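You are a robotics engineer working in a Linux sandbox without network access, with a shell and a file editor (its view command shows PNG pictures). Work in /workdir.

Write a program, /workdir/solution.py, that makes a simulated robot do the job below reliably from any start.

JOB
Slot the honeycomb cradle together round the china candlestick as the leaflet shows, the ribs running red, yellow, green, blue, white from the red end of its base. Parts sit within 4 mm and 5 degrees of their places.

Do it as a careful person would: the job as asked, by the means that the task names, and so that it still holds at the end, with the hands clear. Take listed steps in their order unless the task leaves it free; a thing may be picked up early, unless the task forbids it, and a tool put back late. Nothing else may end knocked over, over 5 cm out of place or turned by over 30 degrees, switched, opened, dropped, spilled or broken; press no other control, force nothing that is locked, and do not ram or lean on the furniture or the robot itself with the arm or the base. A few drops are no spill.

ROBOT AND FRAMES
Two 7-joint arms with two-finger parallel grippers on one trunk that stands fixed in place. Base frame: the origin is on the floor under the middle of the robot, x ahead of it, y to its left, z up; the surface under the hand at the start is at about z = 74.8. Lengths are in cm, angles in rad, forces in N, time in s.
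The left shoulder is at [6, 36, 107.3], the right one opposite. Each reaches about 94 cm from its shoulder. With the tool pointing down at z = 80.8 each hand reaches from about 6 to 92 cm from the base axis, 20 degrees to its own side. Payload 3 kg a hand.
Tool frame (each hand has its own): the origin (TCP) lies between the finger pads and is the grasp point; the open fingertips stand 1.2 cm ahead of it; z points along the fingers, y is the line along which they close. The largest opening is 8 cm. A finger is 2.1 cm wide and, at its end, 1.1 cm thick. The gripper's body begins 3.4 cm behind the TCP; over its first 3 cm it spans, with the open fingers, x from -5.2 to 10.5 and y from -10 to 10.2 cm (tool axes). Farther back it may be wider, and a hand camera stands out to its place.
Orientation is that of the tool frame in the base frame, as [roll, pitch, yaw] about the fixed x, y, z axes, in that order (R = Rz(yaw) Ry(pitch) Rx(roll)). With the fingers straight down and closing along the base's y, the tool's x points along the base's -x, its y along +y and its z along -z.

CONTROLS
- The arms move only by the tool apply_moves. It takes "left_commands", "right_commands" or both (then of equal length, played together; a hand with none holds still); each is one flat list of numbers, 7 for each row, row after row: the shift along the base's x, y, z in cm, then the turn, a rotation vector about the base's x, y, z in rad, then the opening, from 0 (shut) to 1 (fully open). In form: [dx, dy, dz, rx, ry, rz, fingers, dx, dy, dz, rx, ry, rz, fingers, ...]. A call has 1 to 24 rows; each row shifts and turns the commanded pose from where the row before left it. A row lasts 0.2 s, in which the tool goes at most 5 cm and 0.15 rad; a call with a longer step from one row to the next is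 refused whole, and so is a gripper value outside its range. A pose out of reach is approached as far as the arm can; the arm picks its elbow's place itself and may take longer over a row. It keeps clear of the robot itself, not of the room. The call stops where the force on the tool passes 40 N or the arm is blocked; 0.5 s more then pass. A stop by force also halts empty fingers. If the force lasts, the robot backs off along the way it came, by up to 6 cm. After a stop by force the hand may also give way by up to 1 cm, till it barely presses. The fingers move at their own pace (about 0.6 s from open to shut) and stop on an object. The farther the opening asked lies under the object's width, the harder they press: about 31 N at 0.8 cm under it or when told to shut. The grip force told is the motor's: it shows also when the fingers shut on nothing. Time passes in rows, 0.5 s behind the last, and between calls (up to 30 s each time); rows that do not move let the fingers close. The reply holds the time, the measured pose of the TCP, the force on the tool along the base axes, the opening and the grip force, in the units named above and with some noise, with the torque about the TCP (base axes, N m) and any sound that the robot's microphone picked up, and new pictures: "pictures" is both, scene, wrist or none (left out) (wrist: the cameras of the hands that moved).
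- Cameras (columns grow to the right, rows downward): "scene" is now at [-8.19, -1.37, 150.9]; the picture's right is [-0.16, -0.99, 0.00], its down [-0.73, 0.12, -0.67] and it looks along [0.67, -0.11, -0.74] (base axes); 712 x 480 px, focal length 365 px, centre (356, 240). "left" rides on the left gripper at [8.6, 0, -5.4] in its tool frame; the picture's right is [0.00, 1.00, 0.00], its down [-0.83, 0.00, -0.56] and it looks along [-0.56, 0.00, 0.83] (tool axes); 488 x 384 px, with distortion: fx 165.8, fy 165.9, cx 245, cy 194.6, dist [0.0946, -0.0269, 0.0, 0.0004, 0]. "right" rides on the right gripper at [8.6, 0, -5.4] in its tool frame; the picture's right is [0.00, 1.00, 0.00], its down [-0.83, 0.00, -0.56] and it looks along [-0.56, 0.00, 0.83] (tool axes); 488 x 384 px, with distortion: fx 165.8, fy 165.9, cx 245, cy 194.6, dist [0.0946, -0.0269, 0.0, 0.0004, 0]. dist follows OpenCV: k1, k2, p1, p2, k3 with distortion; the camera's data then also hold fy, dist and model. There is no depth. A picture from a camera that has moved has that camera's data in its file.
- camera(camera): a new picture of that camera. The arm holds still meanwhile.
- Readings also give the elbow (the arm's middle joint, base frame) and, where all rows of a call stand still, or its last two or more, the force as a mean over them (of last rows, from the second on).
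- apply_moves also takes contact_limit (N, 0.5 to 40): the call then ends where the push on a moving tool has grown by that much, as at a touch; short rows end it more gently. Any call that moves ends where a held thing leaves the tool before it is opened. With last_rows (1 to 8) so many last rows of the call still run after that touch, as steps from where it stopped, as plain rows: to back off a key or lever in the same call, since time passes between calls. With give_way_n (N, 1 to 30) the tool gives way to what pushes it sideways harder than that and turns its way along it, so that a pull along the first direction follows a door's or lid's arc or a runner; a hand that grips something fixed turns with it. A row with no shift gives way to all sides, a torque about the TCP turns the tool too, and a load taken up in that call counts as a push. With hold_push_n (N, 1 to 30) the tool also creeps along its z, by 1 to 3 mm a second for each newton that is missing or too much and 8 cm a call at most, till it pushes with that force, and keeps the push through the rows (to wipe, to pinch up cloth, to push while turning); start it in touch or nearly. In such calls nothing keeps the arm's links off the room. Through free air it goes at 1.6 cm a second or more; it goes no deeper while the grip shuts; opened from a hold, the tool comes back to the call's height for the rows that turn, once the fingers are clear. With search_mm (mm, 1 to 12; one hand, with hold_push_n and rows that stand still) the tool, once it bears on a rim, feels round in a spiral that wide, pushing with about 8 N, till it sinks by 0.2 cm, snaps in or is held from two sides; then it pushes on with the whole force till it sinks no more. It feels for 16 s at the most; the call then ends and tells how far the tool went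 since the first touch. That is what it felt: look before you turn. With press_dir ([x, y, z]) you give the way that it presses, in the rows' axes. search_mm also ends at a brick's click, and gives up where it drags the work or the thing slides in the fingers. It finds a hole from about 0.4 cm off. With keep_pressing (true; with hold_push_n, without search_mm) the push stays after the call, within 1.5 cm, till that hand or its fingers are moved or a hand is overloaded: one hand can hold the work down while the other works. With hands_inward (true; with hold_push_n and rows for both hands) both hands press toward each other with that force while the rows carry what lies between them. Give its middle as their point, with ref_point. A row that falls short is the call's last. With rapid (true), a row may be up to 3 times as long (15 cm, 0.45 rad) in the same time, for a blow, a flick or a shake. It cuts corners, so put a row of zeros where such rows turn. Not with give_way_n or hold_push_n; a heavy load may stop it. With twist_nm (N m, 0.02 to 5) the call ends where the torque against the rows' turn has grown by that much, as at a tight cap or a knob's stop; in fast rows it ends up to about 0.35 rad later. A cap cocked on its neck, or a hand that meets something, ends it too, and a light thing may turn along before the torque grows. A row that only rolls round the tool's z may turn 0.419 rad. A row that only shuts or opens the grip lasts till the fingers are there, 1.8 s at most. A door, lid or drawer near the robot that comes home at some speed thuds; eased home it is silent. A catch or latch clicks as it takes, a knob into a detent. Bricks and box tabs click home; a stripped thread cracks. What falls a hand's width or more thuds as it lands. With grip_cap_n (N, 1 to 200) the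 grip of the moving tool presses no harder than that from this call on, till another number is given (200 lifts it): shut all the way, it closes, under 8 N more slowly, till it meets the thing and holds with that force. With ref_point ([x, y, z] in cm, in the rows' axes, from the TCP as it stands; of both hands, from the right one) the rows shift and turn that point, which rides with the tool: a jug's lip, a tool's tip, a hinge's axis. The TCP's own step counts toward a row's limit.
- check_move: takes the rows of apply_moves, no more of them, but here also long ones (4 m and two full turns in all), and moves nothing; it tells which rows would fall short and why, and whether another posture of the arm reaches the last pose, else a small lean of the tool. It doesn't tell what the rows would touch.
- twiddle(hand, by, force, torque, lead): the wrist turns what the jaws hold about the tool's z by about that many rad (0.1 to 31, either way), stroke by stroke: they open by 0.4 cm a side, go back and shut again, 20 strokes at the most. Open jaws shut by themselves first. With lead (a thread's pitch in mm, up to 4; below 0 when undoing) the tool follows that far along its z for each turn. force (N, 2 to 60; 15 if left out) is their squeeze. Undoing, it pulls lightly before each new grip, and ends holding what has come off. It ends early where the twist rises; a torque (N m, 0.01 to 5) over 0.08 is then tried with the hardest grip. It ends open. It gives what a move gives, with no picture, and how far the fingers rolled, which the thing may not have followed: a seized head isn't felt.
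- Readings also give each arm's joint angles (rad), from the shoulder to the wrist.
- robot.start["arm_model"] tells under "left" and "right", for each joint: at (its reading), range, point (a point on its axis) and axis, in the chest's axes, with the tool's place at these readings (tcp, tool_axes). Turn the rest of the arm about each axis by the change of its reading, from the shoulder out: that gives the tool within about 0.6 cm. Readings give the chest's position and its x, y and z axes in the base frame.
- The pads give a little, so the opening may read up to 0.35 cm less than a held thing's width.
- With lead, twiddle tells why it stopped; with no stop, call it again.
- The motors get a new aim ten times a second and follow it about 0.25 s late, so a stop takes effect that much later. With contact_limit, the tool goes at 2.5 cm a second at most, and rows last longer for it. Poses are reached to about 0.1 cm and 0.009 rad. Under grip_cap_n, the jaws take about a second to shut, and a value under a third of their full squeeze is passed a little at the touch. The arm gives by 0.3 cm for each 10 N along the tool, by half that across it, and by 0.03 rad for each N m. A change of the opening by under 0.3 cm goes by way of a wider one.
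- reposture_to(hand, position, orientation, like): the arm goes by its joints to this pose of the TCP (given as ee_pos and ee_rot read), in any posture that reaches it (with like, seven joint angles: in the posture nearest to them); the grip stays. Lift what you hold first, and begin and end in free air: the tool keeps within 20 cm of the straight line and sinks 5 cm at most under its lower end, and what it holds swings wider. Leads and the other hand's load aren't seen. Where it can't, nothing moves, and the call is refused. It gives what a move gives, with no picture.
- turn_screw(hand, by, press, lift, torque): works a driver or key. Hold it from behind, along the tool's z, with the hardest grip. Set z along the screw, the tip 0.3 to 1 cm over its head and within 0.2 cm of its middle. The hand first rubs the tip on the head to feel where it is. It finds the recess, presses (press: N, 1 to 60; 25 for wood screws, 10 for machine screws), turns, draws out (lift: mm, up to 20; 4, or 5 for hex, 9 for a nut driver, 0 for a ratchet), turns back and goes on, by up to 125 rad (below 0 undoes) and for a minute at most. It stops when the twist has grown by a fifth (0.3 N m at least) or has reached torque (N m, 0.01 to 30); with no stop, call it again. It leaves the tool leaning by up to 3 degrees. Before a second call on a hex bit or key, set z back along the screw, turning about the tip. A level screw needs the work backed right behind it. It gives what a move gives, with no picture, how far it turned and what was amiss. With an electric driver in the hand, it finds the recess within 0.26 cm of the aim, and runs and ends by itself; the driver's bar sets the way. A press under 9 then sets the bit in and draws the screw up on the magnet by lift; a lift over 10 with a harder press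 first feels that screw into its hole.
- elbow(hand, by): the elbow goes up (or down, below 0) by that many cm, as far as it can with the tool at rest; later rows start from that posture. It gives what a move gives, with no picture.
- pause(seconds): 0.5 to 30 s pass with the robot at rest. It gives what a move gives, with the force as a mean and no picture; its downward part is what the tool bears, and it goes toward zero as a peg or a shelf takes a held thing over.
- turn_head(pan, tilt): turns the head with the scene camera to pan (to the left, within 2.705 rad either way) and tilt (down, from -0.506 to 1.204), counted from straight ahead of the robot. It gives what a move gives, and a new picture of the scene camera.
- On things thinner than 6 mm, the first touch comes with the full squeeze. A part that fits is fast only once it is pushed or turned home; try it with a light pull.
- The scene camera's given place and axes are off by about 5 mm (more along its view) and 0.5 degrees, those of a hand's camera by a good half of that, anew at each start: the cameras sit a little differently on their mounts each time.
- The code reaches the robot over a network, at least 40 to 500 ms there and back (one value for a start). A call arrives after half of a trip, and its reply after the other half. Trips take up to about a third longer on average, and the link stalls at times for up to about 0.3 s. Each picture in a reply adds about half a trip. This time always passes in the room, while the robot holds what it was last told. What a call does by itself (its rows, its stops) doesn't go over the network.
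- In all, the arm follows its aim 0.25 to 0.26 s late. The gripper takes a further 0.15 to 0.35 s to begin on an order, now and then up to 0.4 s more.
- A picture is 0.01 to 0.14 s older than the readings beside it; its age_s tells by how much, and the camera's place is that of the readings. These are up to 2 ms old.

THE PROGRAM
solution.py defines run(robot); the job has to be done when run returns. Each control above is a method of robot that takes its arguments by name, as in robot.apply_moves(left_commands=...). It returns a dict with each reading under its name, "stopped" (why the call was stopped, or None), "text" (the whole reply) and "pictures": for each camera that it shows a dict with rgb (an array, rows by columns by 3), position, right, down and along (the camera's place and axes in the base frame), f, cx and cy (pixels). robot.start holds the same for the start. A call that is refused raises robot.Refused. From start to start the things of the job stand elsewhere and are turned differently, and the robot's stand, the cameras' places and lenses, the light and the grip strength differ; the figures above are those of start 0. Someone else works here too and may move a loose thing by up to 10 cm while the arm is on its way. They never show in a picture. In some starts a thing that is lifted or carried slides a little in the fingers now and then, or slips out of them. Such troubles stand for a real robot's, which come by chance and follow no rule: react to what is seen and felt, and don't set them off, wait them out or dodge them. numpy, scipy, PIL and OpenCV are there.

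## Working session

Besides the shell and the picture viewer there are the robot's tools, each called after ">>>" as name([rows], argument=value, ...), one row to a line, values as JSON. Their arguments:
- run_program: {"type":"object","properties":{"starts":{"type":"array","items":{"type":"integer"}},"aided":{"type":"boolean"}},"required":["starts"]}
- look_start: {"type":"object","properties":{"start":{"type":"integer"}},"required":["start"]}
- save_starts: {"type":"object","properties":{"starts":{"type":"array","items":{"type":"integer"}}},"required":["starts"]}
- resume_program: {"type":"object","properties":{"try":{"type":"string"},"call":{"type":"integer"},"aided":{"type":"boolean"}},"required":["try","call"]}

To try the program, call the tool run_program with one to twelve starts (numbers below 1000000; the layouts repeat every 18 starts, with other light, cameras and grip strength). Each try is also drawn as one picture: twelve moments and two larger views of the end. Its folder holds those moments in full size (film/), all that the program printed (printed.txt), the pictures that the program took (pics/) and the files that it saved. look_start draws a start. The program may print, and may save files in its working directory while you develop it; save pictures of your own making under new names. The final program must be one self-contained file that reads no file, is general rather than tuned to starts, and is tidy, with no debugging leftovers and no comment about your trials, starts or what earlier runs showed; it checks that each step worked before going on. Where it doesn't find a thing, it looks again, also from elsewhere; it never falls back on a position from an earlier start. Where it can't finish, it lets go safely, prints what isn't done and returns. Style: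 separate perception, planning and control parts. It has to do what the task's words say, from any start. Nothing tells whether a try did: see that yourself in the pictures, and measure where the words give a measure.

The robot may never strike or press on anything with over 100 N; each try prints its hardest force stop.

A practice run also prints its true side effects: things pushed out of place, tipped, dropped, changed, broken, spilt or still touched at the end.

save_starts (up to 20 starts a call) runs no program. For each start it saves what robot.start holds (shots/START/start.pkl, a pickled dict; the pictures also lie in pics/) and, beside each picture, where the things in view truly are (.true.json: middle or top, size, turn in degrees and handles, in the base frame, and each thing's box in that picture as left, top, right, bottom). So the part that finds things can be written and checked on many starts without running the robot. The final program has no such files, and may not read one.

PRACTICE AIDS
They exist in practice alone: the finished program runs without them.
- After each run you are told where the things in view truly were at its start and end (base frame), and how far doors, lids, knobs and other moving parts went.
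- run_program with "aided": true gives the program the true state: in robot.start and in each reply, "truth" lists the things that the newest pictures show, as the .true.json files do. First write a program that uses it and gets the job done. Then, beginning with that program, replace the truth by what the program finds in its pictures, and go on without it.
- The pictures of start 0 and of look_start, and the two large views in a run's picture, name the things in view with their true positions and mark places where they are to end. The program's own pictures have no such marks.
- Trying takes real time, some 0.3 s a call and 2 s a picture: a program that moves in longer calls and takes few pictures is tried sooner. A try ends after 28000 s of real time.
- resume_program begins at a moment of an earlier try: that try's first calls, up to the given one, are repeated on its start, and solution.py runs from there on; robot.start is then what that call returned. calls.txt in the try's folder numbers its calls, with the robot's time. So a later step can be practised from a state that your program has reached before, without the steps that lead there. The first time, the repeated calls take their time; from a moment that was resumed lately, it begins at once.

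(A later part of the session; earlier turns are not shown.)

```bash
cd /workdir && cat src/f_job.py
```

```text
# ======================================================================================================
# The job
# ======================================================================================================

# Views of a hand's half of the bench: ahead of the base, outward, the camera's height, the tool's turn and tilt.
# The many different turns are what tells how the camera sits on the hand.
SURVEY = ((-2, 28, 21, 0, 22), (4, 22, 23, 0, 0), (14, 10, 24, 30, 0), (0, 0, 22, 70, 10), (-2, 26, 20, 90, 34),
          (10, 25, 23, 135, 22), (20, 28, 24, 180, 34), (17, 17, 24, 180, 22), (16, 2, 24, 170, 22), (0, 4, 20, 150, 10))


@dataclass
class Touch:
    """How a held part is let down into its seat.  Heights are counted from the seat."""
    entry: float              # where it first meets the cradle
    past_catches: float       # below this height there is nothing left for it to catch on
    home: float = 0.2         # below this height it is pushed no further
    near_enough: float = 2.4  # below this height it may be let go if it will not come lower
    limits: tuple = (6.0, 8.0, 12.0, 16.0)  # ever firmer pushes, in N
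    nudges: tuple = ((0, 0), (0.25, 0), (-0.25, 0), (0, 0.25), (0, -0.25), (0.55, 0), (-0.55, 0), (1, 0), (-1, 0))


TOUCH = {"wall": Touch(1.5, 0.2), "lower": Touch(9.2, 1.4), "upper": Touch(4.2, 2.4), "rail": Touch(2.2, 0.2),
         "stick": Touch(8.0, 1.8, 1.5, 1.8, (5.0, 7.0), tuple((-0.15, y) for y in (0, 0.13, -0.13, 0.26, -0.26))),
         "rack": Touch(1.5, 0.7, 0.5, limits=(5.0, 7.0))}


class Job:
    def __init__(self, robot):
        self.arms = Arms(robot)
        self.bench = None
        self.mounts = {}
        self.parked = set()

    # ---------------------------------------------------------------------------------- getting about

    def travel(self, hand, pose, opening):
        """Takes an empty hand to a pose by a clear route, and tells whether it got there."""
        way = route(hand, self.arms.pose(hand), pose, self.bench, max(self.arms.width(hand), opening))
        if way is None or not self.arms.can_follow(hand, way):
            return False
        self.parked.discard(hand)
        return self.arms.move(hand, way, opening=opening)

    def park(self, hand):
        if hand in self.parked:
            return
        if not self.travel(hand, parking(hand, self.bench.cradle[1, 3]), 8.0):
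            self.arms.rise(hand, max(2.0, self.bench.level + 24 - self.arms.pose(hand)[2, 3]))
            self.arms.untwist(hand)
            if not self.travel(hand, parking(hand, self.bench.cradle[1, 3]), 8.0):
                return
        self.arms.untwist(hand)
        self.parked.add(hand)

    def park_both(self):
        for hand in HANDS:
            self.park(hand)

    def go(self, hand, pose, opening):
        self.park(OTHER[hand])
        return self.travel(hand, pose, opening)

    # ---------------------------------------------------------------------------------- looking

    def view(self, hand, opening=8.0):
        return View(self.arms.picture(hand), self.arms.pose(hand), opening, self.mounts.get(hand))

    def look(self, hand, point, height, yaw=None, tilt=34.0):
        """A list with one view of a point, or with none where the hand cannot get there."""
        yaw = split_yaw(hand, self.arms.pose(hand))[0] if yaw is None else yaw
        for _ in range(2):
            for pose in itertools.islice(viewpoints(hand, point, height, self.bench, yaw, tilt), 10):
                if self.go(hand, pose, 8.0):
                    return [self.view(hand)]
            self.park(hand)
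        return []

    def look_round(self, hand, ahead=0.0):
        return [view for x, y, height, yaw, tilt in SURVEY for view in
                self.look(hand, self.bench.spot(x + ahead, y * SIDE[hand], 0), height, -yaw * SIDE[hand], tilt)]

    def look_closely(self, hand, part, yaw=None):
        """Views from either side of a part."""
        across = part.pose[:3, 1] * np.sign(part.pose[:3, 1] @ (part.top - SHOULDER[hand]))
        views = self.look(hand, part.top + 4 * across, 14.0, yaw)
        short = min([0.0] + [(view.eye - part.top) @ across - 4 for view in views])
        return views + self.look(hand, part.top + (short - 4) * across, 14.0)

    def locate_base(self):
        """Finds the base with the head's camera, and then more exactly from above.  All else counts as unknown."""
        for hand in HANDS:
            x, y, z = self.arms.pose(hand)[:3, 3]
            self.arms.move(hand, [shift(min(x, 45), y, max(z, 108)) @ DOWN, parking(hand, 0.0)])
        base = find_base([View(self.arms.picture("scene"))], WORK_AREA)
        for pan, tilt in ((0.0, 0.8), (0.4, 0.9), (-0.4, 0.9), (0.0, 1.1)):
            base = base or find_base([View(self.arms.turn_head(pan, tilt))], WORK_AREA)
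        if base is None:
            raise GiveUp("the base is not to be seen")
        self.bench = unknown_bench(base)
        views = self.look("right", self.bench.spot(0, 0, 0), 27.0, 0.0)
        self.bench = unknown_bench(views and find_base(views, self.bench.surroundings) or base)

    def survey(self):
        """Finds all the parts, and how the cameras sit on the hands."""
        self.locate_base()
        bench = self.bench
        views, clouds = {hand: self.look_round(hand) for hand in reversed(HANDS)}, []
        for hand in HANDS:
            if len(views[hand]) < 5:
                raise GiveUp(f"the {hand} hand cannot get to look at the bench")
            mount, cloud = calibrate(views[hand])
            clouds.append(cloud)
            for view in views[hand]:
                view.camera = view.tool @ mount
        read_bench(bench, views)
        self.mounts = {hand: inverse(views[hand][0].tool) @ views[hand][0].camera for hand in HANDS}
        leaflet = find_leaflet(np.vstack(clouds), bench)
        bench.fixtures = [likely_leaflet(bench) if leaflet is None else leaflet]

    def search(self, part):
        """Looks for a part that is not where it was: round that place first, then all over the bench."""
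        last, part.pose = part.pose, None
        if last is not None:
            x, y, _ = last[:3, 3]
            hand = "left" if y > self.bench.cradle[1, 3] else "right"
            views = [view for dx, dy in ((-8, -7), (-8, 7), (6, 7), (6, -7), (0, 0))
                     for view in self.look(hand, np.array([x + dx, y + dy, self.bench.level]), 23.0)]
            find_parts(self.bench, views, (x - 26, x + 26, y - 26, y + 26), [part] * (len(views) > 1), remeasure)
        for ahead in (0.0, 7.0):
            if part.pose is None:
                views = [view for hand in HANDS for view in self.look_round(hand, ahead)]
                find_parts(self.bench, views, self.bench.area, [part] * (len(views) > 1), remeasure)
        if part.pose is None:
            raise GiveUp(f"the {part.name} is not to be seen standing on the bench")

    # ---------------------------------------------------------------------------------- handling

    def touch(self, part, plan):
        """How the part is let down at the plan's goal, which lies in the cradle or else lower, in a rack."""
        return TOUCH[part.kind if plan.goal[2, 3] > self.bench.level - 1.0 else "rack"]

    def choose(self, part, goals):
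        """The best transfer that an arm can follow from where it is, or None."""
        ways = transfers(part, goals, self.bench)
        shortlist = [way for hand in HANDS for way in [way for way in ways if way.hand == hand][:20]]
        for plan in sorted(shortlist, key=lambda way: way.cost):
            self.park(OTHER[plan.hand])
            there = route(plan.hand, self.arms.pose(plan.hand), plan.approach, self.bench, 8.0)
            onward = there and self.onward(part, plan)
            if onward and self.arms.can_follow(plan.hand, there + onward):
                return plan
        return None

    def onward(self, part, plan):
        """The waypoints of a transfer from the grasp on, or None."""
        way = carrying_route(part, plan, plan.lifted, plan.hover(self.touch(part, plan).entry), self.bench)
        return way and [plan.pick, plan.lifted, *way, plan.place]

    def confirm(self, part, plan):
        """Measures the part afresh and tells whether the plan, adjusted to that, still holds."""
        views = self.look_closely(plan.hand, part, split_yaw(plan.hand, plan.pick)[0])
        seen = replace(part)
        if not views or remeasure(seen, views, self.bench.placed(part)) < SURE:
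            self.search(part)
            return False
        surprise = np.linalg.norm(seen.top - part.top)
        plan.source, part.pose = seen.pose @ inverse(part.pose) @ plan.source, seen.pose
        return surprise < 0.7

    def pick_up(self, part, plan, least_support):
        """Tells whether the part hangs in the fingers.  If not, they are empty and clear."""
        arms, hand = self.arms, plan.hand
        if not self.go(hand, plan.approach, plan.opening):
            self.park(hand)
            return False
        arms.align(hand, plan.approach)
        onward = self.onward(part, plan)
        if not (onward and arms.can_follow(hand, onward)
                and support_near(part, self.view(hand, plan.opening), self.bench.placed(part)) > least_support):
            arms.rise(hand, 5.0)
            self.park(hand)
            return False
        if arms.feel(hand, plan.pick, 5.0, 0.5) < 0.5:
            arms.grip(hand, 0.0)
            if self.holds(hand, part) and any(arms.feel(hand, plan.lifted, limit, 0.6) < 0.8 for limit in (12.0, 20.0)):
                if self.holds(hand, part):
                    return True
            else:
                arms.feel(hand, plan.pick, 6.0)
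        arms.grip(hand, plan.opening)
        arms.rise(hand, 6.0)
        return False

    def holds(self, hand, part):
        return 0.7 < self.arms.width(hand) / part.width < 1.25

    def lower(self, hand, part, plan):
        """Lets the held part down to its goal, trying a little to the sides where it catches.  Tells if it is down."""
        arms, touch, heights = self.arms, self.touch(part, plan), {}

        def press(nudge):
            target = shift(*plan.goal[:3, :2] @ nudge) @ plan.place
            if heights:
                arms.feel(hand, raised(arms.pose(hand), 0.7), 15.0)
                arms.feel(hand, raised(target, arms.pose(hand)[2, 3] - target[2, 3]), 4.0)
            for limit in touch.limits:
                arms.feel(hand, raised(target, -0.3), limit)
                heights[nudge] = arms.pose(hand)[2, 3] - target[2, 3]
                if heights[nudge] < touch.home:
                    break
            return heights[nudge]

        if any(press(nudge) < touch.past_catches for nudge in touch.nudges):
            return True
        return press(min(heights, key=lambda nudge: heights[nudge] + np.hypot(*nudge))) < touch.near_enough

    def let_go(self, hand, part):
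        self.arms.grip(hand, self.arms.width(hand) + (0.45 if part.kind == "stick" else SLACK + 0.1))
        self.arms.rise(hand, TOUCH[part.kind].entry + 2.5)

    def hangs_true(self, part, plan):
        return self.holds(plan.hand, part) and not (
            held_off_centre(plan.grasp) and has_swung(part, plan.grasp, self.view(plan.hand)))

    def set_down(self, part, plan, hover, anyhow=False):
        """Takes the held part over its goal and, if it hangs as it should, lets it down.  Tells if it is down there."""
        arms, hand = self.arms, plan.hand
        way = carrying_route(part, plan, arms.pose(hand), hover, self.bench)
        if not (way and arms.can_follow(hand, way)):
            return False
        for leg in (way[:-1], way[-1:]):
            if not (arms.move(hand, leg, 3.0) and (self.holds(hand, part) if anyhow else self.hangs_true(part, plan))):
                return False
        arms.align(hand, hover)
        if self.lower(hand, part, plan) and self.holds(hand, part):
            self.let_go(hand, part)
            return True
        arms.feel(hand, hover, 20.0, 0.6)
        return False

    def put_back(self, part, plan):
        """Stands the held part where it was, from so high up that an end which hangs low is righted on the way."""
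        for goal in (levelled(plan.source), plan.source):
            hover = goal @ shift(z=11.0) @ plan.grasp
            if self.holds(plan.hand, part) and self.set_down(part, replace(plan, goal=goal), hover, anyhow=True):
                return True
        return False

    def deliver(self, part, plan):
        """Tells whether the held part was left at its goal.  If not, it has been put back, or lost and found."""
        if self.set_down(part, plan, plan.hover(self.touch(part, plan).entry)):
            return True
        if self.put_back(part, plan):
            return False
        if self.holds(plan.hand, part):
            raise GiveUp(f"the {part.name} can neither be set in nor be put back")
        part.pose = self.arms.pose(plan.hand) @ inverse(plan.grasp)
        self.let_go(plan.hand, part)
        self.search(part)
        return False

    def transfer(self, part, goals):
        """Takes a part to one of the goals, by way of another place if need be.  Returns the plan that did it."""
        for attempt in range(8):
            if part.pose is None:
                self.search(part)
            targets, plan = goals, self.choose(part, goals)
            if plan is None:
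                self.park_both()
                plan = self.choose(part, goals)
            if plan is None:
                targets = stepping_stones(part, goals, self.bench)
                plan = self.choose(part, targets)
            if plan is None:
                raise GiveUp(f"no hand can get at the {part.name}")
            if (self.confirm(part, plan) and self.pick_up(part, plan, 0.5 * SURE / (1 + attempt))
                    and self.deliver(part, plan)):
                self.bench.vacated.append(replace(part, pose=levelled(part.pose)))
                part.pose = min(targets, key=lambda goal: np.linalg.norm(goal[:3, 3] - plan.goal[:3, 3]))
                if targets is goals:
                    return plan
        raise GiveUp(f"the {part.name} could not be moved")

    # ---------------------------------------------------------------------------------- putting right

    def reach_down(self, hand, poses, opening):
        """Comes down to the first of the poses that the hand can get to, and returns its number or None."""
        for number, pose in enumerate(poses):
            if reachable(hand, pose) and self.go(hand, raised(pose, 5.0), opening):
                self.arms.align(hand, raised(pose, 5.0))
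                if self.arms.feel(hand, pose, 4.0, 0.6) < 0.4:
                    return number
                self.arms.rise(hand, 6.0)
        return None

    def push(self, hand, strokes, limit):
        """Makes one of the strokes, each a start and an end, with the fingers shut."""
        number = self.reach_down(hand, [start for start, _ in strokes], 0.0)
        if number is not None:
            start, end = strokes[number]
            self.arms.feel(hand, end, limit, 0.2)
            self.arms.move(hand, [start], 1.0)
            self.arms.rise(hand, 6.0)

    def reseat(self, part, plan, error):
        """Grips a board as it stands, lifts it free of what it has caught on and lets it down again."""
        arms, hand = self.arms, plan.hand
        pick = part.pose @ error @ inverse(part.pose) @ plan.place
        if self.reach_down(hand, [pick], part.width + SLACK + 0.2) is not None:
            arms.grip(hand, 0.0)
            arms.feel(hand, raised(pick, 0.8), 15.0)
            arms.feel(hand, raised(plan.place, displacements(part, error)[:, 2].max() + 0.8), 8.0)
            self.lower(hand, part, plan)
            self.let_go(hand, part)

    def correct(self, part, plan, error, attempt):
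        """Shoves the candlestick along, presses down a board that only stands a little high, or sets it in again."""
        moves = displacements(part, error)
        if part.kind == "stick":
            self.push(plan.hand, stick_shoves(part.pose, error[0, 3]), 7.0)
        elif np.abs(moves[0, :2]).max() < 0.4 and moves[:, 2].max() < 0.8 and attempt % 2 == 0:
            high_end = apply(part.pose, part.shape.bounds[moves[1:, 2].argmax()] * (1, 0, 0))
            self.push(plan.hand, tamping_strokes(plan.hand, part, high_end, self.bench), 16.0)
        else:
            self.reseat(part, plan, error)

    # ---------------------------------------------------------------------------------- the leaflet's steps

    def free_rails(self):
        """Stands a rail elsewhere if the growing cradle would shut it in."""
        for rail in [part for part in self.bench.parts if part.kind == "rail" and part.pose is not None]:
            if shut_in(rail, rail.pose, self.bench):
                spots = [spot for spot in standing_spots(rail, self.bench) if not shut_in(rail, spot, self.bench)]
                if spots:
                    hand = self.transfer(rail, spots).hand
                    if remeasure(rail, self.look_closely(hand, rail), self.bench.placed(rail)) < SURE:
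                        self.search(rail)

    def inspect(self, hand, part):
        """A part's pose in its seat's frame, or None if neither hand's camera shows it there."""
        for watcher in (hand, OTHER[hand]):
            error = seat_error(part, self.look_closely(watcher, part), self.bench.placed(part))
            if error is not None:
                return error
        return None

    def fit(self, part):
        """Sets a part into the cradle and makes sure that it sits there."""
        taken = [other.pose for other in self.bench.parts if other.seated and other.kind == part.kind]
        places = [self.bench.cradle @ seat for seat in seats(part.kind, part.colour)]
        places = [place for place in places if not any(np.allclose(place, pose) for pose in taken)]
        plan = None
        for attempt in range(7):
            plan = plan or self.transfer(part, sorted(places, key=lambda place: -place[0, 3]))
            error = self.inspect(plan.hand, part)
            if error is None:
                plan = None
                self.search(part)
            elif sits_well(part, error, 0.05 * min(attempt, 3)):
                part.seated = True
                return
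            else:
                self.correct(part, plan, error, attempt)
        raise GiveUp(f"the {part.name} does not sit in its place")

    def assemble(self):
        self.survey()
        self.free_rails()
        for kind in ("wall", "lower", "stick", "upper", "rail"):
            parts = [part for part in self.bench.parts if part.kind == kind]
            if kind in ("wall", "rail"):
                parts.sort(key=lambda part: np.inf if part.pose is None else part.pose[0, 3])
            for part in parts:
                self.fit(part)

    def finish(self):
        """Sets down whatever a hand still holds, and takes both hands away."""
        for hand in HANDS if self.bench else ():
            if self.arms.opening[hand] == 0 and self.arms.width(hand) > 0.5:
                self.arms.feel(hand, raised(self.arms.pose(hand), -25.0), 4.0, 0.6)
                self.arms.grip(hand, self.arms.width(hand) + SLACK)
                self.arms.rise(hand, 12.0)
            self.park(hand)


def run(robot):
    job = Job(robot)
    try:
        job.assemble()
        print("The cradle stands round the candlestick.")
    except (GiveUp, robot.Refused) as trouble:
        parts = job.bench.parts if job.bench else []
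        print(f"Stopped: {trouble}.  Not in place:", ", ".join(p.name for p in parts if not p.seated) or "all parts")
    job.finish()
```

```bash
cd /workdir && cat src/a_head.py src/b_kit.py
```

```text
"""Slot the honeycomb cradle together round the china candlestick.

Lengths are in cm and angles in degrees unless a name says otherwise.  A pose is a 4 x 4 matrix in the
robot's base frame.  The file has five sections: geometry, the kit, perception, planning and control,
followed by the job that ties them together.
"""
import itertools
from dataclasses import dataclass, field, replace
from functools import cache

import cv2
import numpy as np
from scipy import ndimage
from scipy.interpolate import PchipInterpolator
from scipy.optimize import least_squares
from scipy.spatial.transform import Rotation

HANDS = ("left", "right")
SIDE = {"left": 1, "right": -1}
OTHER = {"left": "right", "right": "left"}


class GiveUp(Exception):
    """The job cannot be carried on."""


# ======================================================================================================
# Geometry
# ======================================================================================================

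def shift(x=0.0, y=0.0, z=0.0):
    pose = np.eye(4)
    pose[:3, 3] = x, y, z
    return pose


def turn(axis, degrees):
    pose = np.eye(4)
    pose[:3, :3] = Rotation.from_euler(axis, degrees, degrees=True).as_matrix()
    return pose


def make_pose(position, rotation):
    pose = shift(*position)
    pose[:3, :3] = rotation
    return pose


def inverse(pose):
    return make_pose(-pose[:3, :3].T @ pose[:3, 3], pose[:3, :3].T)


def apply(pose, points):
    return np.asarray(points, float) @ pose[:3, :3].T + pose[:3, 3]


def raised(pose, height):
    return shift(z=height) @ pose


def rotvec(rotation):
    return Rotation.from_matrix(rotation).as_rotvec()


def matrix(vector):
    return Rotation.from_rotvec(vector).as_matrix()


def unit(vectors):
    return vectors / np.maximum(np.linalg.norm(vectors, axis=-1, keepdims=True), 1e-9)


def heading(vector):
    return np.degrees(np.arctan2(vector[1], vector[0]))


def levelled(pose):
    return shift(*pose[:3, 3]) @ turn("z", heading(pose[:3, 0]))


def lean_of(pose):
    """How far a pose is tipped about its own x."""
    return np.degrees(np.arctan2(pose[2, 1], pose[2, 2]))


DOWN = turn("y", 180)  # fingers straight down, closing along y, the camera on the robot's side


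def boxes(pose, spans):
    """Boxes given as (x0, x1, y0, y1, z0, z1) in a frame, as rows of centre, half sizes and axes."""
    spans = np.reshape(np.asarray(spans, float), (-1, 3, 2))
    axes = np.tile(pose[:3, :3].T.ravel(), (len(spans), 1))
    return np.hstack([apply(pose, spans.mean(2)), np.diff(spans)[..., 0] / 2, axes])


def gap(first, second, far=3.0):
    """The least clearance between two sets of boxes, below zero where they overlap, at most far."""
    if not len(first) or not len(second):
        return far
    bounds = [np.einsum("ni,nij->nj", b[:, 3:6], np.abs(b[:, 6:]).reshape(-1, 3, 3)) for b in (first, second)]
    apart = np.abs(first[:, None, :3] - second[:, :3]) - bounds[0][:, None] - bounds[1]
    i, j = np.nonzero(apart.max(2) < far)
    if not len(i):
        return far
    a, b = first[i], second[j]
    axes_a, axes_b = a[:, 6:].reshape(-1, 3, 3), b[:, 6:].reshape(-1, 3, 3)
    crossed = unit(np.cross(axes_a[:, :, None], axes_b[:, None]).reshape(-1, 9, 3))
    normals = np.concatenate([axes_a, axes_b, crossed], 1)
    clear = np.abs(normals @ (a[:, :3] - b[:, :3])[..., None])
    for box, axes in ((a, axes_a), (b, axes_b)):
        clear -= np.abs(normals @ axes.transpose(0, 2, 1)) @ box[:, 3:6, None]
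    clear[np.linalg.norm(normals, axis=2) < 0.5] = -np.inf
    return min(far, clear.max(1).min())


# ======================================================================================================
# The kit: shapes of the parts and their places in the cradle
# ======================================================================================================
# The cradle's frame lies in the middle of the base's top, x from the red end to the white end, z up.
# A board's frame lies in the middle of its lower edge, x along it, y across it, z up.
# The candlestick's frame lies in the middle of its axis, x from the foot to the socket.

COLOURS = ("red", "yellow", "green", "blue", "white")
STATIONS = (-9.0, -4.5, 0.0, 4.5, 9.0)
BOARD = {"wall": (13.3, 9.2), "lower": (7.5, 5.0), "upper": (7.5, 5.2), "rail": (11.2, 3.6)}  # half length, height
WORK_AREA = 25, 95, -50, 50  # from and to along x and along y
BASE_LEVEL = 76.3  # about how high the base's top lies
BENCH_LEVEL, RACK_LEVEL, REST_LEVEL = -2.3, -1.5, 2.0  # from there: the bench, the racks' floors, the candlestick's axis
RACK_LEAN = 11.0  # how far a board can tip in its rack
LEAFLET = 42.0, 27.0  # the board's width and height
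STICK_PROFILE = np.array([
    (-11.5, 2.0), (-11.2, 2.08), (-10.3, 1.65), (-9.0, 1.9), (-7.0, 2.5), (-4.8, 2.9), (-2.0, 2.5), (0.0, 2.05),
    (2.0, 1.5), (4.0, 1.13), (6.0, 0.92), (8.3, 0.8), (9.5, 0.9), (10.5, 1.45), (11.5, 1.55)])
BOWS = dict(zip(COLOURS, (2.0, 2.95, 2.3, 1.35, 0.9)))  # radii of the ribs' cut-outs
TAPE = 5.85, 2.4  # where a rib's tapes begin, counted from its middle, and how far down they reach


def outline(kind, colour):
    """The corners of a board's face."""
    half, height = BOARD[kind]

    def notches(places, depth):
        return [(place + x, z) for place in places for x, z in
                ((-0.85, 0), (-0.55, 0.3), (-0.55, depth), (0.55, depth), (0.55, 0.3), (0.85, 0))]

    bow = [(-BOWS.get(colour, 0) * np.cos(a), BOWS.get(colour, 0) * np.sin(a)) for a in np.linspace(0, np.pi, 9)]
    bottom, top = {"wall": ([], notches(STATIONS, 7.2)), "lower": (notches((-5, 5), 2.0), bow),
                   "upper": (bow, notches((-2.8, 2.8), 0.9)), "rail": (notches(STATIONS, 1.3), [])}[kind]
    return np.array([(-half, 0), *bottom, (half, 0), (half, height), *[(-x, height - z) for x, z in top],
                     (-half, height)])


class Shape:
    """The edges of a thing, as points with directions, and the room that it fills."""

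    def __init__(self, lines, bounds):
        self.bounds, points, directions = np.array(bounds, float), [], []
        for a, b in ((np.array(a, float), np.array(b, float)) for line in lines for a, b in zip(line, line[1:])):
            count = int(np.linalg.norm(b - a) / 0.3)
            points += [a + (k + 0.5) / count * (b - a) for k in range(count)]
            directions += [unit(b - a)] * count
        self.points, self.directions = np.array(points), np.array(directions)

    def edges(self, eye):
        """Points on the edges, each with the way across the edge as seen from the eye."""
        across = np.cross(self.directions, unit(self.points - eye))
        plain = np.linalg.norm(across, axis=1) > 0.25
        return self.points[plain], unit(across[plain])

    def contains(self, points):
        return np.ones(points.shape[:-1], bool)

    def hides(self, points, eye):
        """Which of the points lie behind the thing."""
        ways = np.where(np.abs(eye - points) < 1e-6, 1e-6, eye - points)
        cuts = (self.bounds[:, None] + [[[0.02]], [[-0.02]]] - points) / ways
        enter, leave = np.maximum(cuts.min(0).max(1), 0), np.minimum(cuts.max(0).min(1), 1)
        hidden = leave > enter
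        if hidden.any():
            steps = enter[hidden, None] + (leave - enter)[hidden, None] * np.arange(14) / 13
            hidden[hidden] = self.contains(points[hidden, None] + steps[..., None] * ways[hidden, None]).any(1)
        return hidden


class BoardShape(Shape):
    def __init__(self, kind, colour):
        half, height = BOARD[kind]
        corners = outline(kind, colour)
        lines = [[(x, y, z) for x, z in (*corners, corners[0])] for y in (-0.5, 0.5)]
        lines += [[(x, -0.5, z), (x, 0.5, z)] for x, z in corners if z in (0, height)]
        for end in (-1, 1) if colour else ():
            inner, low = end * TAPE[0], height - TAPE[1]
            lines.append([(inner, -0.5, height), (inner, -0.5, low), (end * half, -0.5, low), (end * half, 0.5, low),
                          (inner, 0.5, low), (inner, 0.5, height), (inner, -0.5, height)])
        super().__init__(lines, [(-half, -0.5, 0), (half, 0.5, height)])
        above_rack = self.points[:, 2] > 1.2
        self.points, self.directions = self.points[above_rack], self.directions[above_rack]
        face = np.zeros((int(height * 50) + 1, int(half * 100) + 1), np.uint8)
        cv2.fillPoly(face, [np.int32((corners + (half, 0)) * 50)], 1)
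        self.face = cv2.erode(face, np.ones((5, 5), np.uint8)) > 0

    def contains(self, points):
        cells = ((points - self.bounds[0]) * 50).astype(int)
        return self.face[cells[..., 2], cells[..., 0]]


class StickShape(Shape):
    def __init__(self):
        self.radius = PchipInterpolator(*STICK_PROFILE.T)
        rings = [[(x, r * np.cos(a), r * np.sin(a)) for a in np.linspace(0, 2 * np.pi, 21)]
                 for x, r in STICK_PROFILE[[0, -1]]]
        super().__init__(rings, [(-11.5, -3, -3), (11.5, 3, 3)])

    def edges(self, eye):
        x = np.tile(np.arange(-11.3, 11.4, 0.2), 2)
        radius, slope = self.radius(x), self.radius(x, 1)
        cosine = (radius + slope * (eye[0] - x)) / np.hypot(*eye[1:])
        angle = np.arctan2(eye[2], eye[1]) + np.repeat((1, -1), len(x) // 2) * np.arccos(np.clip(cosine, -1, 1))
        points = np.column_stack([x, radius * np.cos(angle), radius * np.sin(angle)])[np.abs(cosine) < 1]
        across = unit(np.column_stack([-slope, np.cos(angle), np.sin(angle)]))[np.abs(cosine) < 1]
        return (np.vstack(both) for both in zip(super().edges(eye), (points, across)))

    def contains(self, points):
        return np.hypot(points[..., 1], points[..., 2]) < np.interp(points[..., 0], *STICK_PROFILE.T) - 0.12


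def base_shape():
    def rectangle(x0, x1, y0, y1, z):
        return [(x0, y0, z), (x1, y0, z), (x1, y1, z), (x0, y1, z), (x0, y0, z)]

    lines = [rectangle(-14.5, 14.5, -8.5, 8.5, 0), rectangle(-14.25, -11.75, -3.2, 3.2, 0)]
    return Shape(lines, [(-14.5, -8.5, -1.5), (14.5, 8.5, 0)])


@cache
def shape_of(kind, colour):
    return {"base": base_shape, "stick": StickShape}[kind]() if kind not in BOARD else BoardShape(kind, colour)


@dataclass(eq=False)
class Part:
    kind: str
    colour: str = ""
    pose: np.ndarray = None
    seated: bool = False

    @property
    def name(self):
        names = {"wall": "side wall", "lower": "lower rib", "upper": "upper rib", "rail": "top rail",
                 "stick": "candlestick", "base": "base"}
        return f"{self.colour} {names[self.kind]}".strip()

    @property
    def shape(self):
        return shape_of(self.kind, self.colour)

    @property
    def top(self):
        return apply(self.pose, (0, 0, self.shape.bounds[1, 2]))

    @property
    def width(self):
        """How far apart the fingers stand when they hold it."""
        return 4.05 if self.kind == "stick" else 1.0

    def solid(self, pose=None):
        """Boxes that enclose the part."""
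        pose = self.pose if pose is None else pose
        if self.kind == "stick":
            return boxes(pose, [(a, b, -r, r, -r, r) for a, b, r in
                                ((-11.5, -8.5, 2.1), (-8.5, -1.0, 2.9), (-1.0, 3.0, 2.3), (3.0, 11.5, 1.55))])
        if self.kind == "base":
            return boxes(pose, [(-16.5, 16.5, -10.5, 10.5, BENCH_LEVEL, 0), (10.8, 13.8, -6, 6, 0, 1.5),
                                (-13.8, -10.8, -6, 6, 0, 1.5)])
        return boxes(pose, self.shape.bounds.T)


def seats(kind, colour=""):
    """The places of this kind of part in the cradle's frame."""
    if kind == "wall":
        return [shift(y=5.0), shift(y=-5.0)]
    if kind == "rail":
        return [shift(y=2.8, z=8.0), shift(y=-2.8, z=8.0)]
    if kind == "stick":
        return [shift(z=5.0)]
    return [shift(STATIONS[COLOURS.index(colour)], 0, 5.0 if kind == "upper" else 0.0) @ turn("z", 90)]


def hanging(grasp, swing, slide=0.0):
    """A held part's pose in the tool's frame when its longer end has swung down between the pads, and it has slid."""
    pivot, way = shift(*grasp[:3, 3]), 1 if grasp[0, 3] < 0 else -1
    return inverse(grasp) @ pivot @ shift(z=-slide) @ turn("y", way * swing) @ inverse(pivot)


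def held_off_centre(grasp):
    """Whether a part that slips in this grasp swings down, rather than drops out."""
    return abs(grasp[0, 3]) > 4.0


def displacements(part, error):
    """How far the middle and the two ends of a part are off when it has this pose in its seat's frame."""
    points = part.shape.bounds.mean(0) + np.outer((0, -1, 1), (part.shape.bounds[1, 0], 0, 0))
    return apply(error, points) - points


def sits_well(part, error, leeway):
    """Whether a part that is seen at this pose in its seat's frame can be left as it is."""
    moves = displacements(part, error)
    tolerances = (0.28, 0.5, 0.75) if part.kind == "stick" else (0.4, 0.4, 0.2)
    return (np.array([*np.abs(moves[0, :2]), moves[:, 2].max()]) < np.add(tolerances, leeway)).all()


class Bench:
    """What is known of the work place."""

    def __init__(self, base):
        self.base, self.fixtures, self.vacated = base, [], []
        self.parts = [Part("wall"), Part("wall"), *(Part("lower", colour) for colour in COLOURS), Part("stick"),
                      *(Part("upper", colour) for colour in COLOURS), Part("rail"), Part("rail")]

    @property
    def cradle(self):
        return self.base.pose

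    @property
    def level(self):
        return self.cradle[2, 3]

    @property
    def area(self):
        """The bench's top, from and to along x and along y."""
        return (*self.cradle[0, 3] + (-17, 44), *self.cradle[1, 3] + (-46, 46))

    @property
    def surroundings(self):
        """The same for the base and what lies close round it."""
        return (*self.cradle[0, 3] + (-24, 24), *self.cradle[1, 3] + (-28, 28))

    def with_parts(self, parts):
        """The bench as it would be with these parts on it."""
        other = Bench(self.base)
        other.fixtures, other.parts = self.fixtures, parts
        return other

    def spot(self, ahead, left, up):
        """A point counted from the base's middle, along the robot's axes."""
        return self.cradle[:3, 3] + (ahead, left, up)

    def placed(self, without=None):
        """The things whose places are known."""
        return [part for part in (self.base, *self.parts) if part is not without and part.pose is not None]

    def blanket(self, height):
        """A box over the whole bench, for what may stand there unknown."""
        return boxes(shift(z=self.level), (*self.area, BENCH_LEVEL, height))

    def obstacles(self, without=None):
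        """Boxes of all that stands on the bench.  The space beside the bench's rear part counts as taken."""
        room = boxes(shift(*self.cradle[:3, 3]), [
            (-16, 60, -43, 43, -8, BENCH_LEVEL), (2, 60, 44, 90, -8, 70), (2, 60, -90, -50, -8, 70)])
        return np.vstack([room, *self.fixtures, *(part.solid() for part in self.placed(without))])
```

```bash
cd /workdir && cat src/d_plan.py src/e_control.py
```

```text
# ======================================================================================================
# Planning
# ======================================================================================================

SHOULDER = {hand: np.array([6.0, 36.0 * side, 107.3]) for hand, side in SIDE.items()}
UPPER_ARM, FOREARM = 32.7, 39.3
ARM_FOLDED, ARM_LENGTH = 22.5, 71.3  # shoulder to wrist, a little inside what the elbow allows
HAND_BODY = [(-2.0, 2.0, -8.4, 7.0, -3.4, -2.3), (-3.1, 3.1, -8.4, 7.0, -3.4, -2.7),
             (-3.5, 3.5, -10.2, 10.2, -4.0, -3.35), (-4.5, 4.5, -10.2, 10.2, -12.6, -4.0),
             (-5.3, -4.0, -3.0, 3.0, -9.0, -4.4), (6.5, 10.5, -2.3, 2.3, -9.0, -4.5),
             (0.0, 9.0, -2.3, 2.3, -13.0, -6.8), (-5.0, 5.0, -5.0, 5.0, -28.0, -12.6)]
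SLACK = 0.8  # how much wider than a part the fingers stand when they pass over it


def wrist_centre(hand, tool):
    root = tool[:3, 3] - 20.7 * tool[:3, 2]
    inward = SHOULDER[hand] - root
    return root + 8.8 * unit(inward - tool[:3, 2] * (inward @ tool[:3, 2]))


def stretch(hand, tool):
    return np.linalg.norm(wrist_centre(hand, tool) - SHOULDER[hand])


def bend(hand, tool):
    """How far the fingers point below the forearm, in rad.  Near zero the wrist flips over."""
    reach = wrist_centre(hand, tool) - SHOULDER[hand]
    length, ahead = np.linalg.norm(reach), unit(reach)
    up = unit((0, 0, 1) - ahead * ahead[2])
    dip = 0.21 + np.arccos(np.clip((FOREARM ** 2 + length ** 2 - UPPER_ARM ** 2) / (2 * FOREARM * length), -1, 1))
    return np.arctan2(-tool[:3, 2] @ up, tool[:3, 2] @ ahead) - dip


def easy_yaw(hand, tool):
    """The turn about the vertical at which the last joint stands in the middle of its range."""
    return heading(tool[:3, 3] - SHOULDER[hand]) - 45 * SIDE[hand]


def split_yaw(hand, tool):
    """The tool's turn about the vertical, counted the way the wrist takes to it, and the tilt that remains."""
    x, y, z, w = Rotation.from_matrix(tool[:3, :3] @ DOWN[:3, :3].T).as_quat()
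    middle = easy_yaw(hand, tool)
    yaw = middle + (2 * np.degrees(np.arctan2(z, w)) - middle + 180) % 360 - 180
    return yaw, rotvec((turn("z", -yaw) @ tool @ DOWN.T)[:3, :3])


def upright(hand, tool):
    return shift(*tool[:3, 3]) @ turn("z", split_yaw(hand, tool)[0]) @ DOWN


def reachable(hand, tool):
    return (ARM_FOLDED < stretch(hand, tool) < ARM_LENGTH and bend(hand, tool) > -0.8
            and abs(split_yaw(hand, tool)[0] - easy_yaw(hand, tool)) < 158)


def pulled_in(hand, tool, spare=1.0):
    """The pose drawn toward the shoulder till the arm has some length to spare."""
    for _ in range(60):
        if stretch(hand, tool) < ARM_LENGTH - spare:
            break
        tool = shift(*0.7 * unit(SHOULDER[hand][:2] - tool[:2, 3])) @ tool
    return tool


def between(hand, start, end, step=4.5, step_degrees=8.0):
    """Poses from start to end along a straight line, turning the way that the wrist allows."""
    (yaw_a, tilt_a), (yaw_b, tilt_b) = split_yaw(hand, start), split_yaw(hand, end)
    angle = np.hypot(yaw_b - yaw_a, np.degrees(np.linalg.norm(tilt_b - tilt_a)))
    count = int(max(1, np.ceil(np.linalg.norm(end[:3, 3] - start[:3, 3]) / step), np.ceil(angle / step_degrees)))
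    return [make_pose(start[:3, 3] + t * (end[:3, 3] - start[:3, 3]),
                      turn("z", yaw_a + t * (yaw_b - yaw_a))[:3, :3] @ matrix(tilt_a + t * (tilt_b - tilt_a))
                      @ DOWN[:3, :3]) for t in np.arange(1, count + 1) / count]


def follow(hand, start, waypoints, step=4.5, step_degrees=8.0):
    return [pose for a, b in zip([start, *waypoints], waypoints) for pose in between(hand, a, b, step, step_degrees)]


def finger_boxes(tool, opening):
    inner = opening / 2
    return boxes(tool, [(-wide, wide, *sorted((side * inner, side * (inner + thick))), back, front)
                        for side in (1, -1)
                        for wide, thick, back, front in ((1.1, 1.1, -0.4, 1.2), (1.2, 2.1, -3.4, -0.39))])


def hand_boxes(hand, tool, opening):
    wrist = boxes(shift(*wrist_centre(hand, tool)), (-6.5, 6.5, -6.5, 6.5, -6, 6))
    return np.vstack([finger_boxes(tool, opening), boxes(tool, HAND_BODY), wrist])


def route(hand, start, end, bench, opening, load=(), without=None):
    """Waypoints up from start, across and down to end that keep the hand clear, or None.

    load lists the parts that must stay clear with it, with their poses in the tool's frame."""
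    obstacles = bench.obstacles(without)

    def swept(poses):
        held = [part.solid(pose @ part.pose) for pose in poses for part in load]
        return np.vstack([hand_boxes(hand, pose, opening) for pose in poses] + held)

    def lifted(pose, height):
        return raised(pose, max(0.0, height - pose[2, 3]))

    least_bend = min(0.2, bend(hand, start) - 0.05, bend(hand, end) - 0.05)
    hubs = [None] + [bench.spot(ahead, left * SIDE[hand], 0) for ahead, left in ((-2, 12), (-12, 20), (4, 0), (8, 20))]
    for rise, hub, straighten in itertools.product((8, 11, 14, 17, 20, 22, 24, 27, 30), hubs, (False, True)):
        first, last = lifted(start, bench.level + rise), lifted(end, bench.level + rise)
        middle = [upright(hand, pose) if straighten else pose.copy() for pose in (first, last)]
        for pose in middle if hub is not None else ():
            pose[:3, 3] = *hub[:2], max(first[2, 3], last[2, 3])
        waypoints = [first, *middle, last] if straighten or hub is not None else [first, last]
        poses = follow(hand, first, waypoints[1:], 3.0, 12.0)
        if not all(ARM_FOLDED < stretch(hand, pose) < ARM_LENGTH + 0.5 and bend(hand, pose) > least_bend
                   for pose in poses):
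            continue
        room, things = obstacles[:3], np.vstack([obstacles[3:], bench.blanket(4.0)])
        if (gap(swept(poses), room) > min(1.5, gap(swept([first, last]), room) - 0.1)
                and gap(swept(poses + [first] * (rise < 20)), things) > 1.5):
            return [*waypoints, end]
    return None


def carrying_route(part, plan, start, end, bench):
    """A route for a held part that leaves it as much room to swing down in the fingers as the arm allows, or None."""
    least = (-25, 25) if part.kind == "stick" else (-6, 6)
    for swings in ((0, 35), (0, 25), least) if held_off_centre(plan.grasp) else (least,):
        load = [replace(part, pose=hanging(plan.grasp, swing)) for swing in swings]
        way = route(plan.hand, start, end, bench, plan.opening, load, part)
        if way:
            return way
    return None


@dataclass
class Transfer:
    """One way to take a part from where it is to a goal."""
    hand: str
    grasp: np.ndarray    # the tool in the part's frame
    source: np.ndarray   # the part when the fingers have shut on it
    goal: np.ndarray     # the part when it is let go
    opening: float
    cost: float
    upward: np.ndarray   # the part's own up before it is touched

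    @property
    def pick(self):
        return self.source @ self.grasp

    @property
    def approach(self):
        return shift(*(2.0 + self.opening / 2) * self.upward) @ self.pick

    @property
    def lifted(self):
        return shift(*2.5 * unit(self.source[:3, 2] + (0, 0, 1))) @ self.pick

    @property
    def place(self):
        return self.goal @ self.grasp

    def hover(self, entry):
        return raised(self.place, entry + 1.6)


def board_grasps(kind):
    """Grasps on a board's upper edge as (tool in the board's frame, cost), from good to poor."""
    half, height = BOARD[kind]
    spots = {"wall": (2.25, 6.75, 11.4), "lower": (4.2, half - 0.25), "upper": (0.0, 4.5, half - 0.25),
             "rail": (0.0, 2.6, 5.5, 8.0, half - 0.6)}[kind]
    for along in sorted({sign * a for a in spots for sign in (1, -1)}):
        outward = np.sign(along)
        for tilt in (0, 10, 22, 28, 35, 50) if abs(along) > 4.3 else (0,):
            for flip, depth in itertools.product((0, 180), (0.8, 0.25, 0.1, -0.1)):
                if depth < 0.25 and tilt == 0:
                    continue
                tool = shift(along, 0, height - depth) @ turn("y", outward * tilt) @ turn("z", flip) @ DOWN
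                camera_outside = tilt > 0 and tool[2, 0] < 0
                yield tool, 0.25 * abs(along) + 0.05 * tilt + 1.5 * (0.8 - depth) + 0.6 * camera_outside


def stick_grasps():
    """Grasps across the candlestick's flank: near its balance point, and slim enough to pass between the walls."""
    for flip in (0, 180):
        yield shift(1.3, 0, 0.5) @ turn("z", flip) @ DOWN, 0.0


def transfers(part, goals, bench):
    """All ways to take the part to one of the goals that fit the arms and the room, the best first."""
    obstacles = bench.obstacles(without=part)
    is_stick = part.kind == "stick"
    in_rack = part.pose[2, 3] > bench.level + (BENCH_LEVEL + RACK_LEVEL) / 2
    leans = (0, 8, 16) if is_stick else (0, 4, 7, 10) if in_rack else (0, 6, 12, 20, 30)
    ends = [(goal @ turn("z", spin) @ turn("x", lean), 0.5 * abs(lean) + 0.01 * k) for k, goal in enumerate(goals)
            for spin in ((0,) if is_stick else (0, 180)) for lean in ((0, 2.5, -2.5) if part.kind == "wall" else (0,))]
    tipped, upward, found = lean_of(part.pose), part.pose[:3, 2], []
    for grasp, grasp_cost in stick_grasps() if is_stick else board_grasps(part.kind):
        if gap(boxes(grasp, HAND_BODY), part.solid(np.eye(4))) < (-0.7 if is_stick else 0.3):
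            continue
        for hand in HANDS:
            places = []
            for goal, cost in ends:
                tool = goal @ grasp
                if reachable(hand, tool) and reachable(hand, raised(tool, 10)):
                    clear = 1.0 if is_stick else gap(hand_boxes(hand, tool, part.width + SLACK), obstacles)
                    if clear > 0.05:
                        places.append((goal, cost + pose_cost(hand, tool, clear)))
            for lean in sorted({sign * a for a in leans for sign in (1, -1)}) if places else ():
                source = part.pose @ turn("x", lean - tipped)
                tool = source @ grasp
                sway = np.sin(np.radians(abs(lean - tipped))) * (grasp[2, 3] + 0.5)
                opening = part.width + SLACK + 2 * sway + 0.8 * is_stick
                if (opening > 8.0 or not reachable(hand, tool)
                        or stretch(hand, source @ shift(z=12) @ grasp) > ARM_LENGTH + 0.3):
                    continue
                passing = [hand_boxes(hand, shift(*up * upward) @ tool, opening) for up in (0, 3, 6, 10)]
                clear = gap(np.vstack(passing + [part.solid(source @ shift(z=2))]), obstacles)
                if clear < 0.05:
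                    continue
                cost = grasp_cost + 0.22 * abs(lean - tipped) + pose_cost(hand, tool, clear)
                for goal, place_cost in places:
                    spin = abs(split_yaw(hand, tool)[0] - split_yaw(hand, goal @ grasp)[0])
                    found.append(Transfer(hand, grasp, source, goal, opening, cost + place_cost + 0.006 * spin, upward))
    return sorted(found, key=lambda way: way.cost)


def pose_cost(hand, tool, clear):
    """What counts against a pose: little room, an arm at its limits or across, a wrist straight or wound up."""
    wound = max(0.0, abs(split_yaw(hand, tool)[0] - easy_yaw(hand, tool)) - 125)
    reach = stretch(hand, tool)
    return (max(0.0, 0.8 - clear) + 0.5 * max(0.0, reach - 69.5, 25.0 - reach) + 0.02 * reach + 0.02 * wound
            + 3 * max(0.0, 0.35 - bend(hand, tool)) + 0.12 * max(0.0, -SIDE[hand] * tool[1, 3] - 10))


def standing_spots(part, bench):
    """Free places for a board: on the bench's front edge, and where a board of its length has left a rack."""
    spots = [shift(*bench.spot(-12.4, 25 * side, BENCH_LEVEL)) @ turn("z", 90) for side in (1, -1)]
    spots += [gone.pose for gone in bench.vacated if gone.shape.bounds[1, 0] == part.shape.bounds[1, 0]]
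    return [spot for spot in spots if gap(part.solid(spot), bench.obstacles()[3:]) > 1.2]


def stepping_stones(part, goals, bench):
    """The few free places from which a board is easiest to take on to one of the goals."""
    costs = []
    for spot in standing_spots(part, bench) if part.kind in BOARD else ():
        there = replace(part, pose=spot)
        ways = transfers(there, goals, bench.with_parts([there if p is part else p for p in bench.parts]))
        costs += [(way.cost, spot) for way in ways[:1]]
    return [spot for _, spot in sorted(costs, key=lambda pair: pair[0])[:2]]


def shut_in(rail, pose, bench):
    """Whether a rail at this pose would be hard for the hands to reach once the rest of the cradle stands."""
    there = replace(rail, pose=pose)
    later = bench.with_parts([there] + [Part(part.kind, part.colour, bench.cradle @ seat) for part in bench.parts
                                        if part.kind != "rail" for seat in seats(part.kind, part.colour)])
    ways = transfers(there, [bench.cradle @ seat for seat in seats("rail")], later)
    return len(ways) < 8 or ways[0].cost > 11


def tamping_strokes(hand, part, point, bench):
    """Strokes of the shut fingers' tips down on to a seated board's rim, those nearest to a point first."""
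    obstacles, (half, height), poses = bench.obstacles(without=part), BOARD[part.kind], []
    for grasp, cost in board_grasps(part.kind):
        tip = apply(grasp, [(x, 0, 1.2) for x in np.linspace(-0.9, 0.9, 7)])
        tool = part.pose @ shift(z=height - tip[np.abs(tip[:, 0]) < half, 2].min()) @ grasp
        if reachable(hand, tool) and gap(hand_boxes(hand, tool, 0.0), obstacles) > 0.05:
            poses.append((np.linalg.norm(tool[:3, 3] - point) + cost + pose_cost(hand, tool, 1.0), tool))
    return [(raised(tool, 1.6), raised(tool, -0.4)) for _, tool in sorted(poses, key=lambda pair: pair[0])[:8]]


def stick_shoves(seat, offset):
    """Strokes of the shut fingers that bring the candlestick's end from this offset back to its place."""
    side = np.sign(offset)
    return [[seat @ shift(side * along, 0, 2.25) @ turn("z", flip) @ DOWN for along in (13.4 + abs(offset), 12.35)]
            for flip in (0, 180)]


def viewpoint(camera, yaw, tilt):
    """The tool pose that puts its camera at a point.  With a tilt of 34 degrees the camera looks straight down."""
    return shift(*camera) @ turn("z", yaw) @ turn("y", tilt) @ DOWN @ shift(-8.6, 0, 5.4)


def viewpoints(hand, point, height, bench, yaw, tilt):
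    """Tool poses from which the hand's camera sees a point, those most like the one asked for first."""
    obstacles, found = bench.obstacles(), []
    for more, lean, veer in itertools.product((0, 3, 7), (34, 22, 10, 0), range(-180, 180, 30)):
        back = (height + more) * np.tan(np.radians(max(20.0 - lean, -5.0)))
        camera = point + apply(turn("z", yaw + veer), (-back, 0, height + more))
        camera[1] = np.clip(camera[1], bench.cradle[1, 3] - 36, bench.cradle[1, 3] + 33)
        wanted = viewpoint(camera, yaw + veer, lean)
        tool = pulled_in(hand, wanted)
        short = np.linalg.norm(tool - wanted)
        if short < 6 + 2 * more and reachable(hand, tool) and bend(hand, tool) > 0.25:
            spin = abs(split_yaw(hand, tool)[0] - yaw)
            found.append((0.3 * more + 0.5 * short + 0.05 * abs(lean - tilt) + 0.012 * spin
                          + pose_cost(hand, tool, 1.0), tool))
    return (tool for _, tool in sorted(found, key=lambda pair: pair[0])
            if gap(hand_boxes(hand, tool, 8.0), obstacles) > 1.6)


def parking(hand, middle):
    """A pose beside the robot that leaves the bench to the other hand and to the head's camera."""
    return shift(37, SIDE[hand] * np.clip(44 + SIDE[hand] * middle, 40, 56), 117) @ DOWN
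# ======================================================================================================
# Control
# ======================================================================================================

class Arms:
    """Moves the hands between poses and keeps the newest readings."""

    def __init__(self, robot):
        self.robot = robot
        self.state = dict(robot.start)
        self.opening = {hand: 8.0 for hand in HANDS}

    def pose(self, hand):
        return make_pose(self.state[f"{hand}_ee_pos"],
                         Rotation.from_euler("xyz", self.state[f"{hand}_ee_rot"]).as_matrix())

    def width(self, hand):
        return self.state[f"{hand}_grip_width"]

    def _rows(self, hand, poses):
        """Rows through the poses.  Steps too small for the arm to take are carried over to the next row."""
        rows, at = [], self.pose(hand)
        for pose in poses:
            step, spin = pose[:3, 3] - at[:3, 3], rotvec(pose[:3, :3] @ at[:3, :3].T)
            step *= np.linalg.norm(step) > 0.055
            spin *= np.linalg.norm(spin) > 0.0055
            rows.append([*step, *spin, self.opening[hand] / 8])
            at = make_pose(at[:3, 3] + step, matrix(spin) @ at[:3, :3])
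        return rows

    def _still(self, hand, count):
        return [[0.0] * 6 + [self.opening[hand] / 8]] * count

    def _play(self, hand, rows, **options):
        """Runs the rows and tells whether all of them ran."""
        for first in range(0, len(rows), 24):
            commands = [float(value) for row in rows[first:first + 24] for value in row]
            self.state.update(self.robot.apply_moves(**{f"{hand}_commands": commands}, **options))
            if self.state["stopped"]:
                return False
        return True

    def can_follow(self, hand, waypoints):
        rows = self._rows(hand, follow(hand, self.pose(hand), waypoints, 200.0, 80.0))[:24]
        try:
            reply = self.robot.check_move(**{f"{hand}_commands": [float(v) for row in rows for v in row]})
        except self.robot.Refused:
            return False
        return "fall short" not in reply["text"]

    def move(self, hand, waypoints, step=4.5, opening=None):
        """Goes through free air and tells whether the hand arrived."""
        if opening is not None:
            self.opening[hand] = min(8.0, opening)
        rows = self._rows(hand, follow(hand, self.pose(hand), waypoints, step)) + self._still(hand, 1)
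        return self._play(hand, rows) and np.linalg.norm(self.pose(hand)[:3, 3] - waypoints[-1][:3, 3]) < 1.0

    def align(self, hand, goal):
        """Takes out the last millimetre.  A small turn is made as a larger one there and back."""
        for _ in range(2):
            at = self.pose(hand)
            off, spin = goal[:3, 3] - at[:3, 3], rotvec(goal[:3, :3] @ at[:3, :3].T)
            if np.linalg.norm(off[:2]) < 0.06 and abs(off[2]) < 0.15 and np.linalg.norm(spin) < 0.004:
                return
            detour = [make_pose(at[:3, 3], matrix(-0.007 * unit(spin)) @ at[:3, :3])]
            poses = (detour if 0.003 < np.linalg.norm(spin) < 0.006 else []) + between(hand, at, goal, 1.0)
            self._play(hand, self._rows(hand, poses) + self._still(hand, 2))

    def feel(self, hand, goal, limit, step=0.4):
        """Goes slowly to the goal, slower at the end, or to where something pushes back.  Returns the way left."""
        poses = between(hand, self.pose(hand), goal, step / 2, 4.0)
        self._play(hand, self._rows(hand, poses[1:-4:2] + poses[-4:]), contact_limit=limit)
        return np.linalg.norm(goal[:3, 3] - self.pose(hand)[:3, 3])

    def grip(self, hand, opening):
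        self.opening[hand] = min(8.0, opening)
        self._play(hand, self._still(hand, 3))
        return self.width(hand)

    def rise(self, hand, height):
        return self.move(hand, [raised(self.pose(hand), height)], 1.5)

    def untwist(self, hand):
        """Where the arm has wound itself up, takes it to the same pose in a posture like its first."""
        joints, first = self.state[f"{hand}_joint angles"], self.robot.start[f"{hand}_joint angles"]
        if joints[5] < 0.1 or abs(joints[4]) > 1.9 or abs(joints[0] + joints[2]) > 2.0:
            try:
                self.state.update(self.robot.reposture_to(hand=hand, position=self.state[f"{hand}_ee_pos"],
                                                          orientation=self.state[f"{hand}_ee_rot"], like=first))
            except self.robot.Refused:
                pass

    def turn_head(self, pan, tilt):
        return self.robot.turn_head(pan=pan, tilt=tilt)["pictures"]["scene"]

    def picture(self, camera):
        return self.robot.camera(camera=camera)["pictures"][camera]
```

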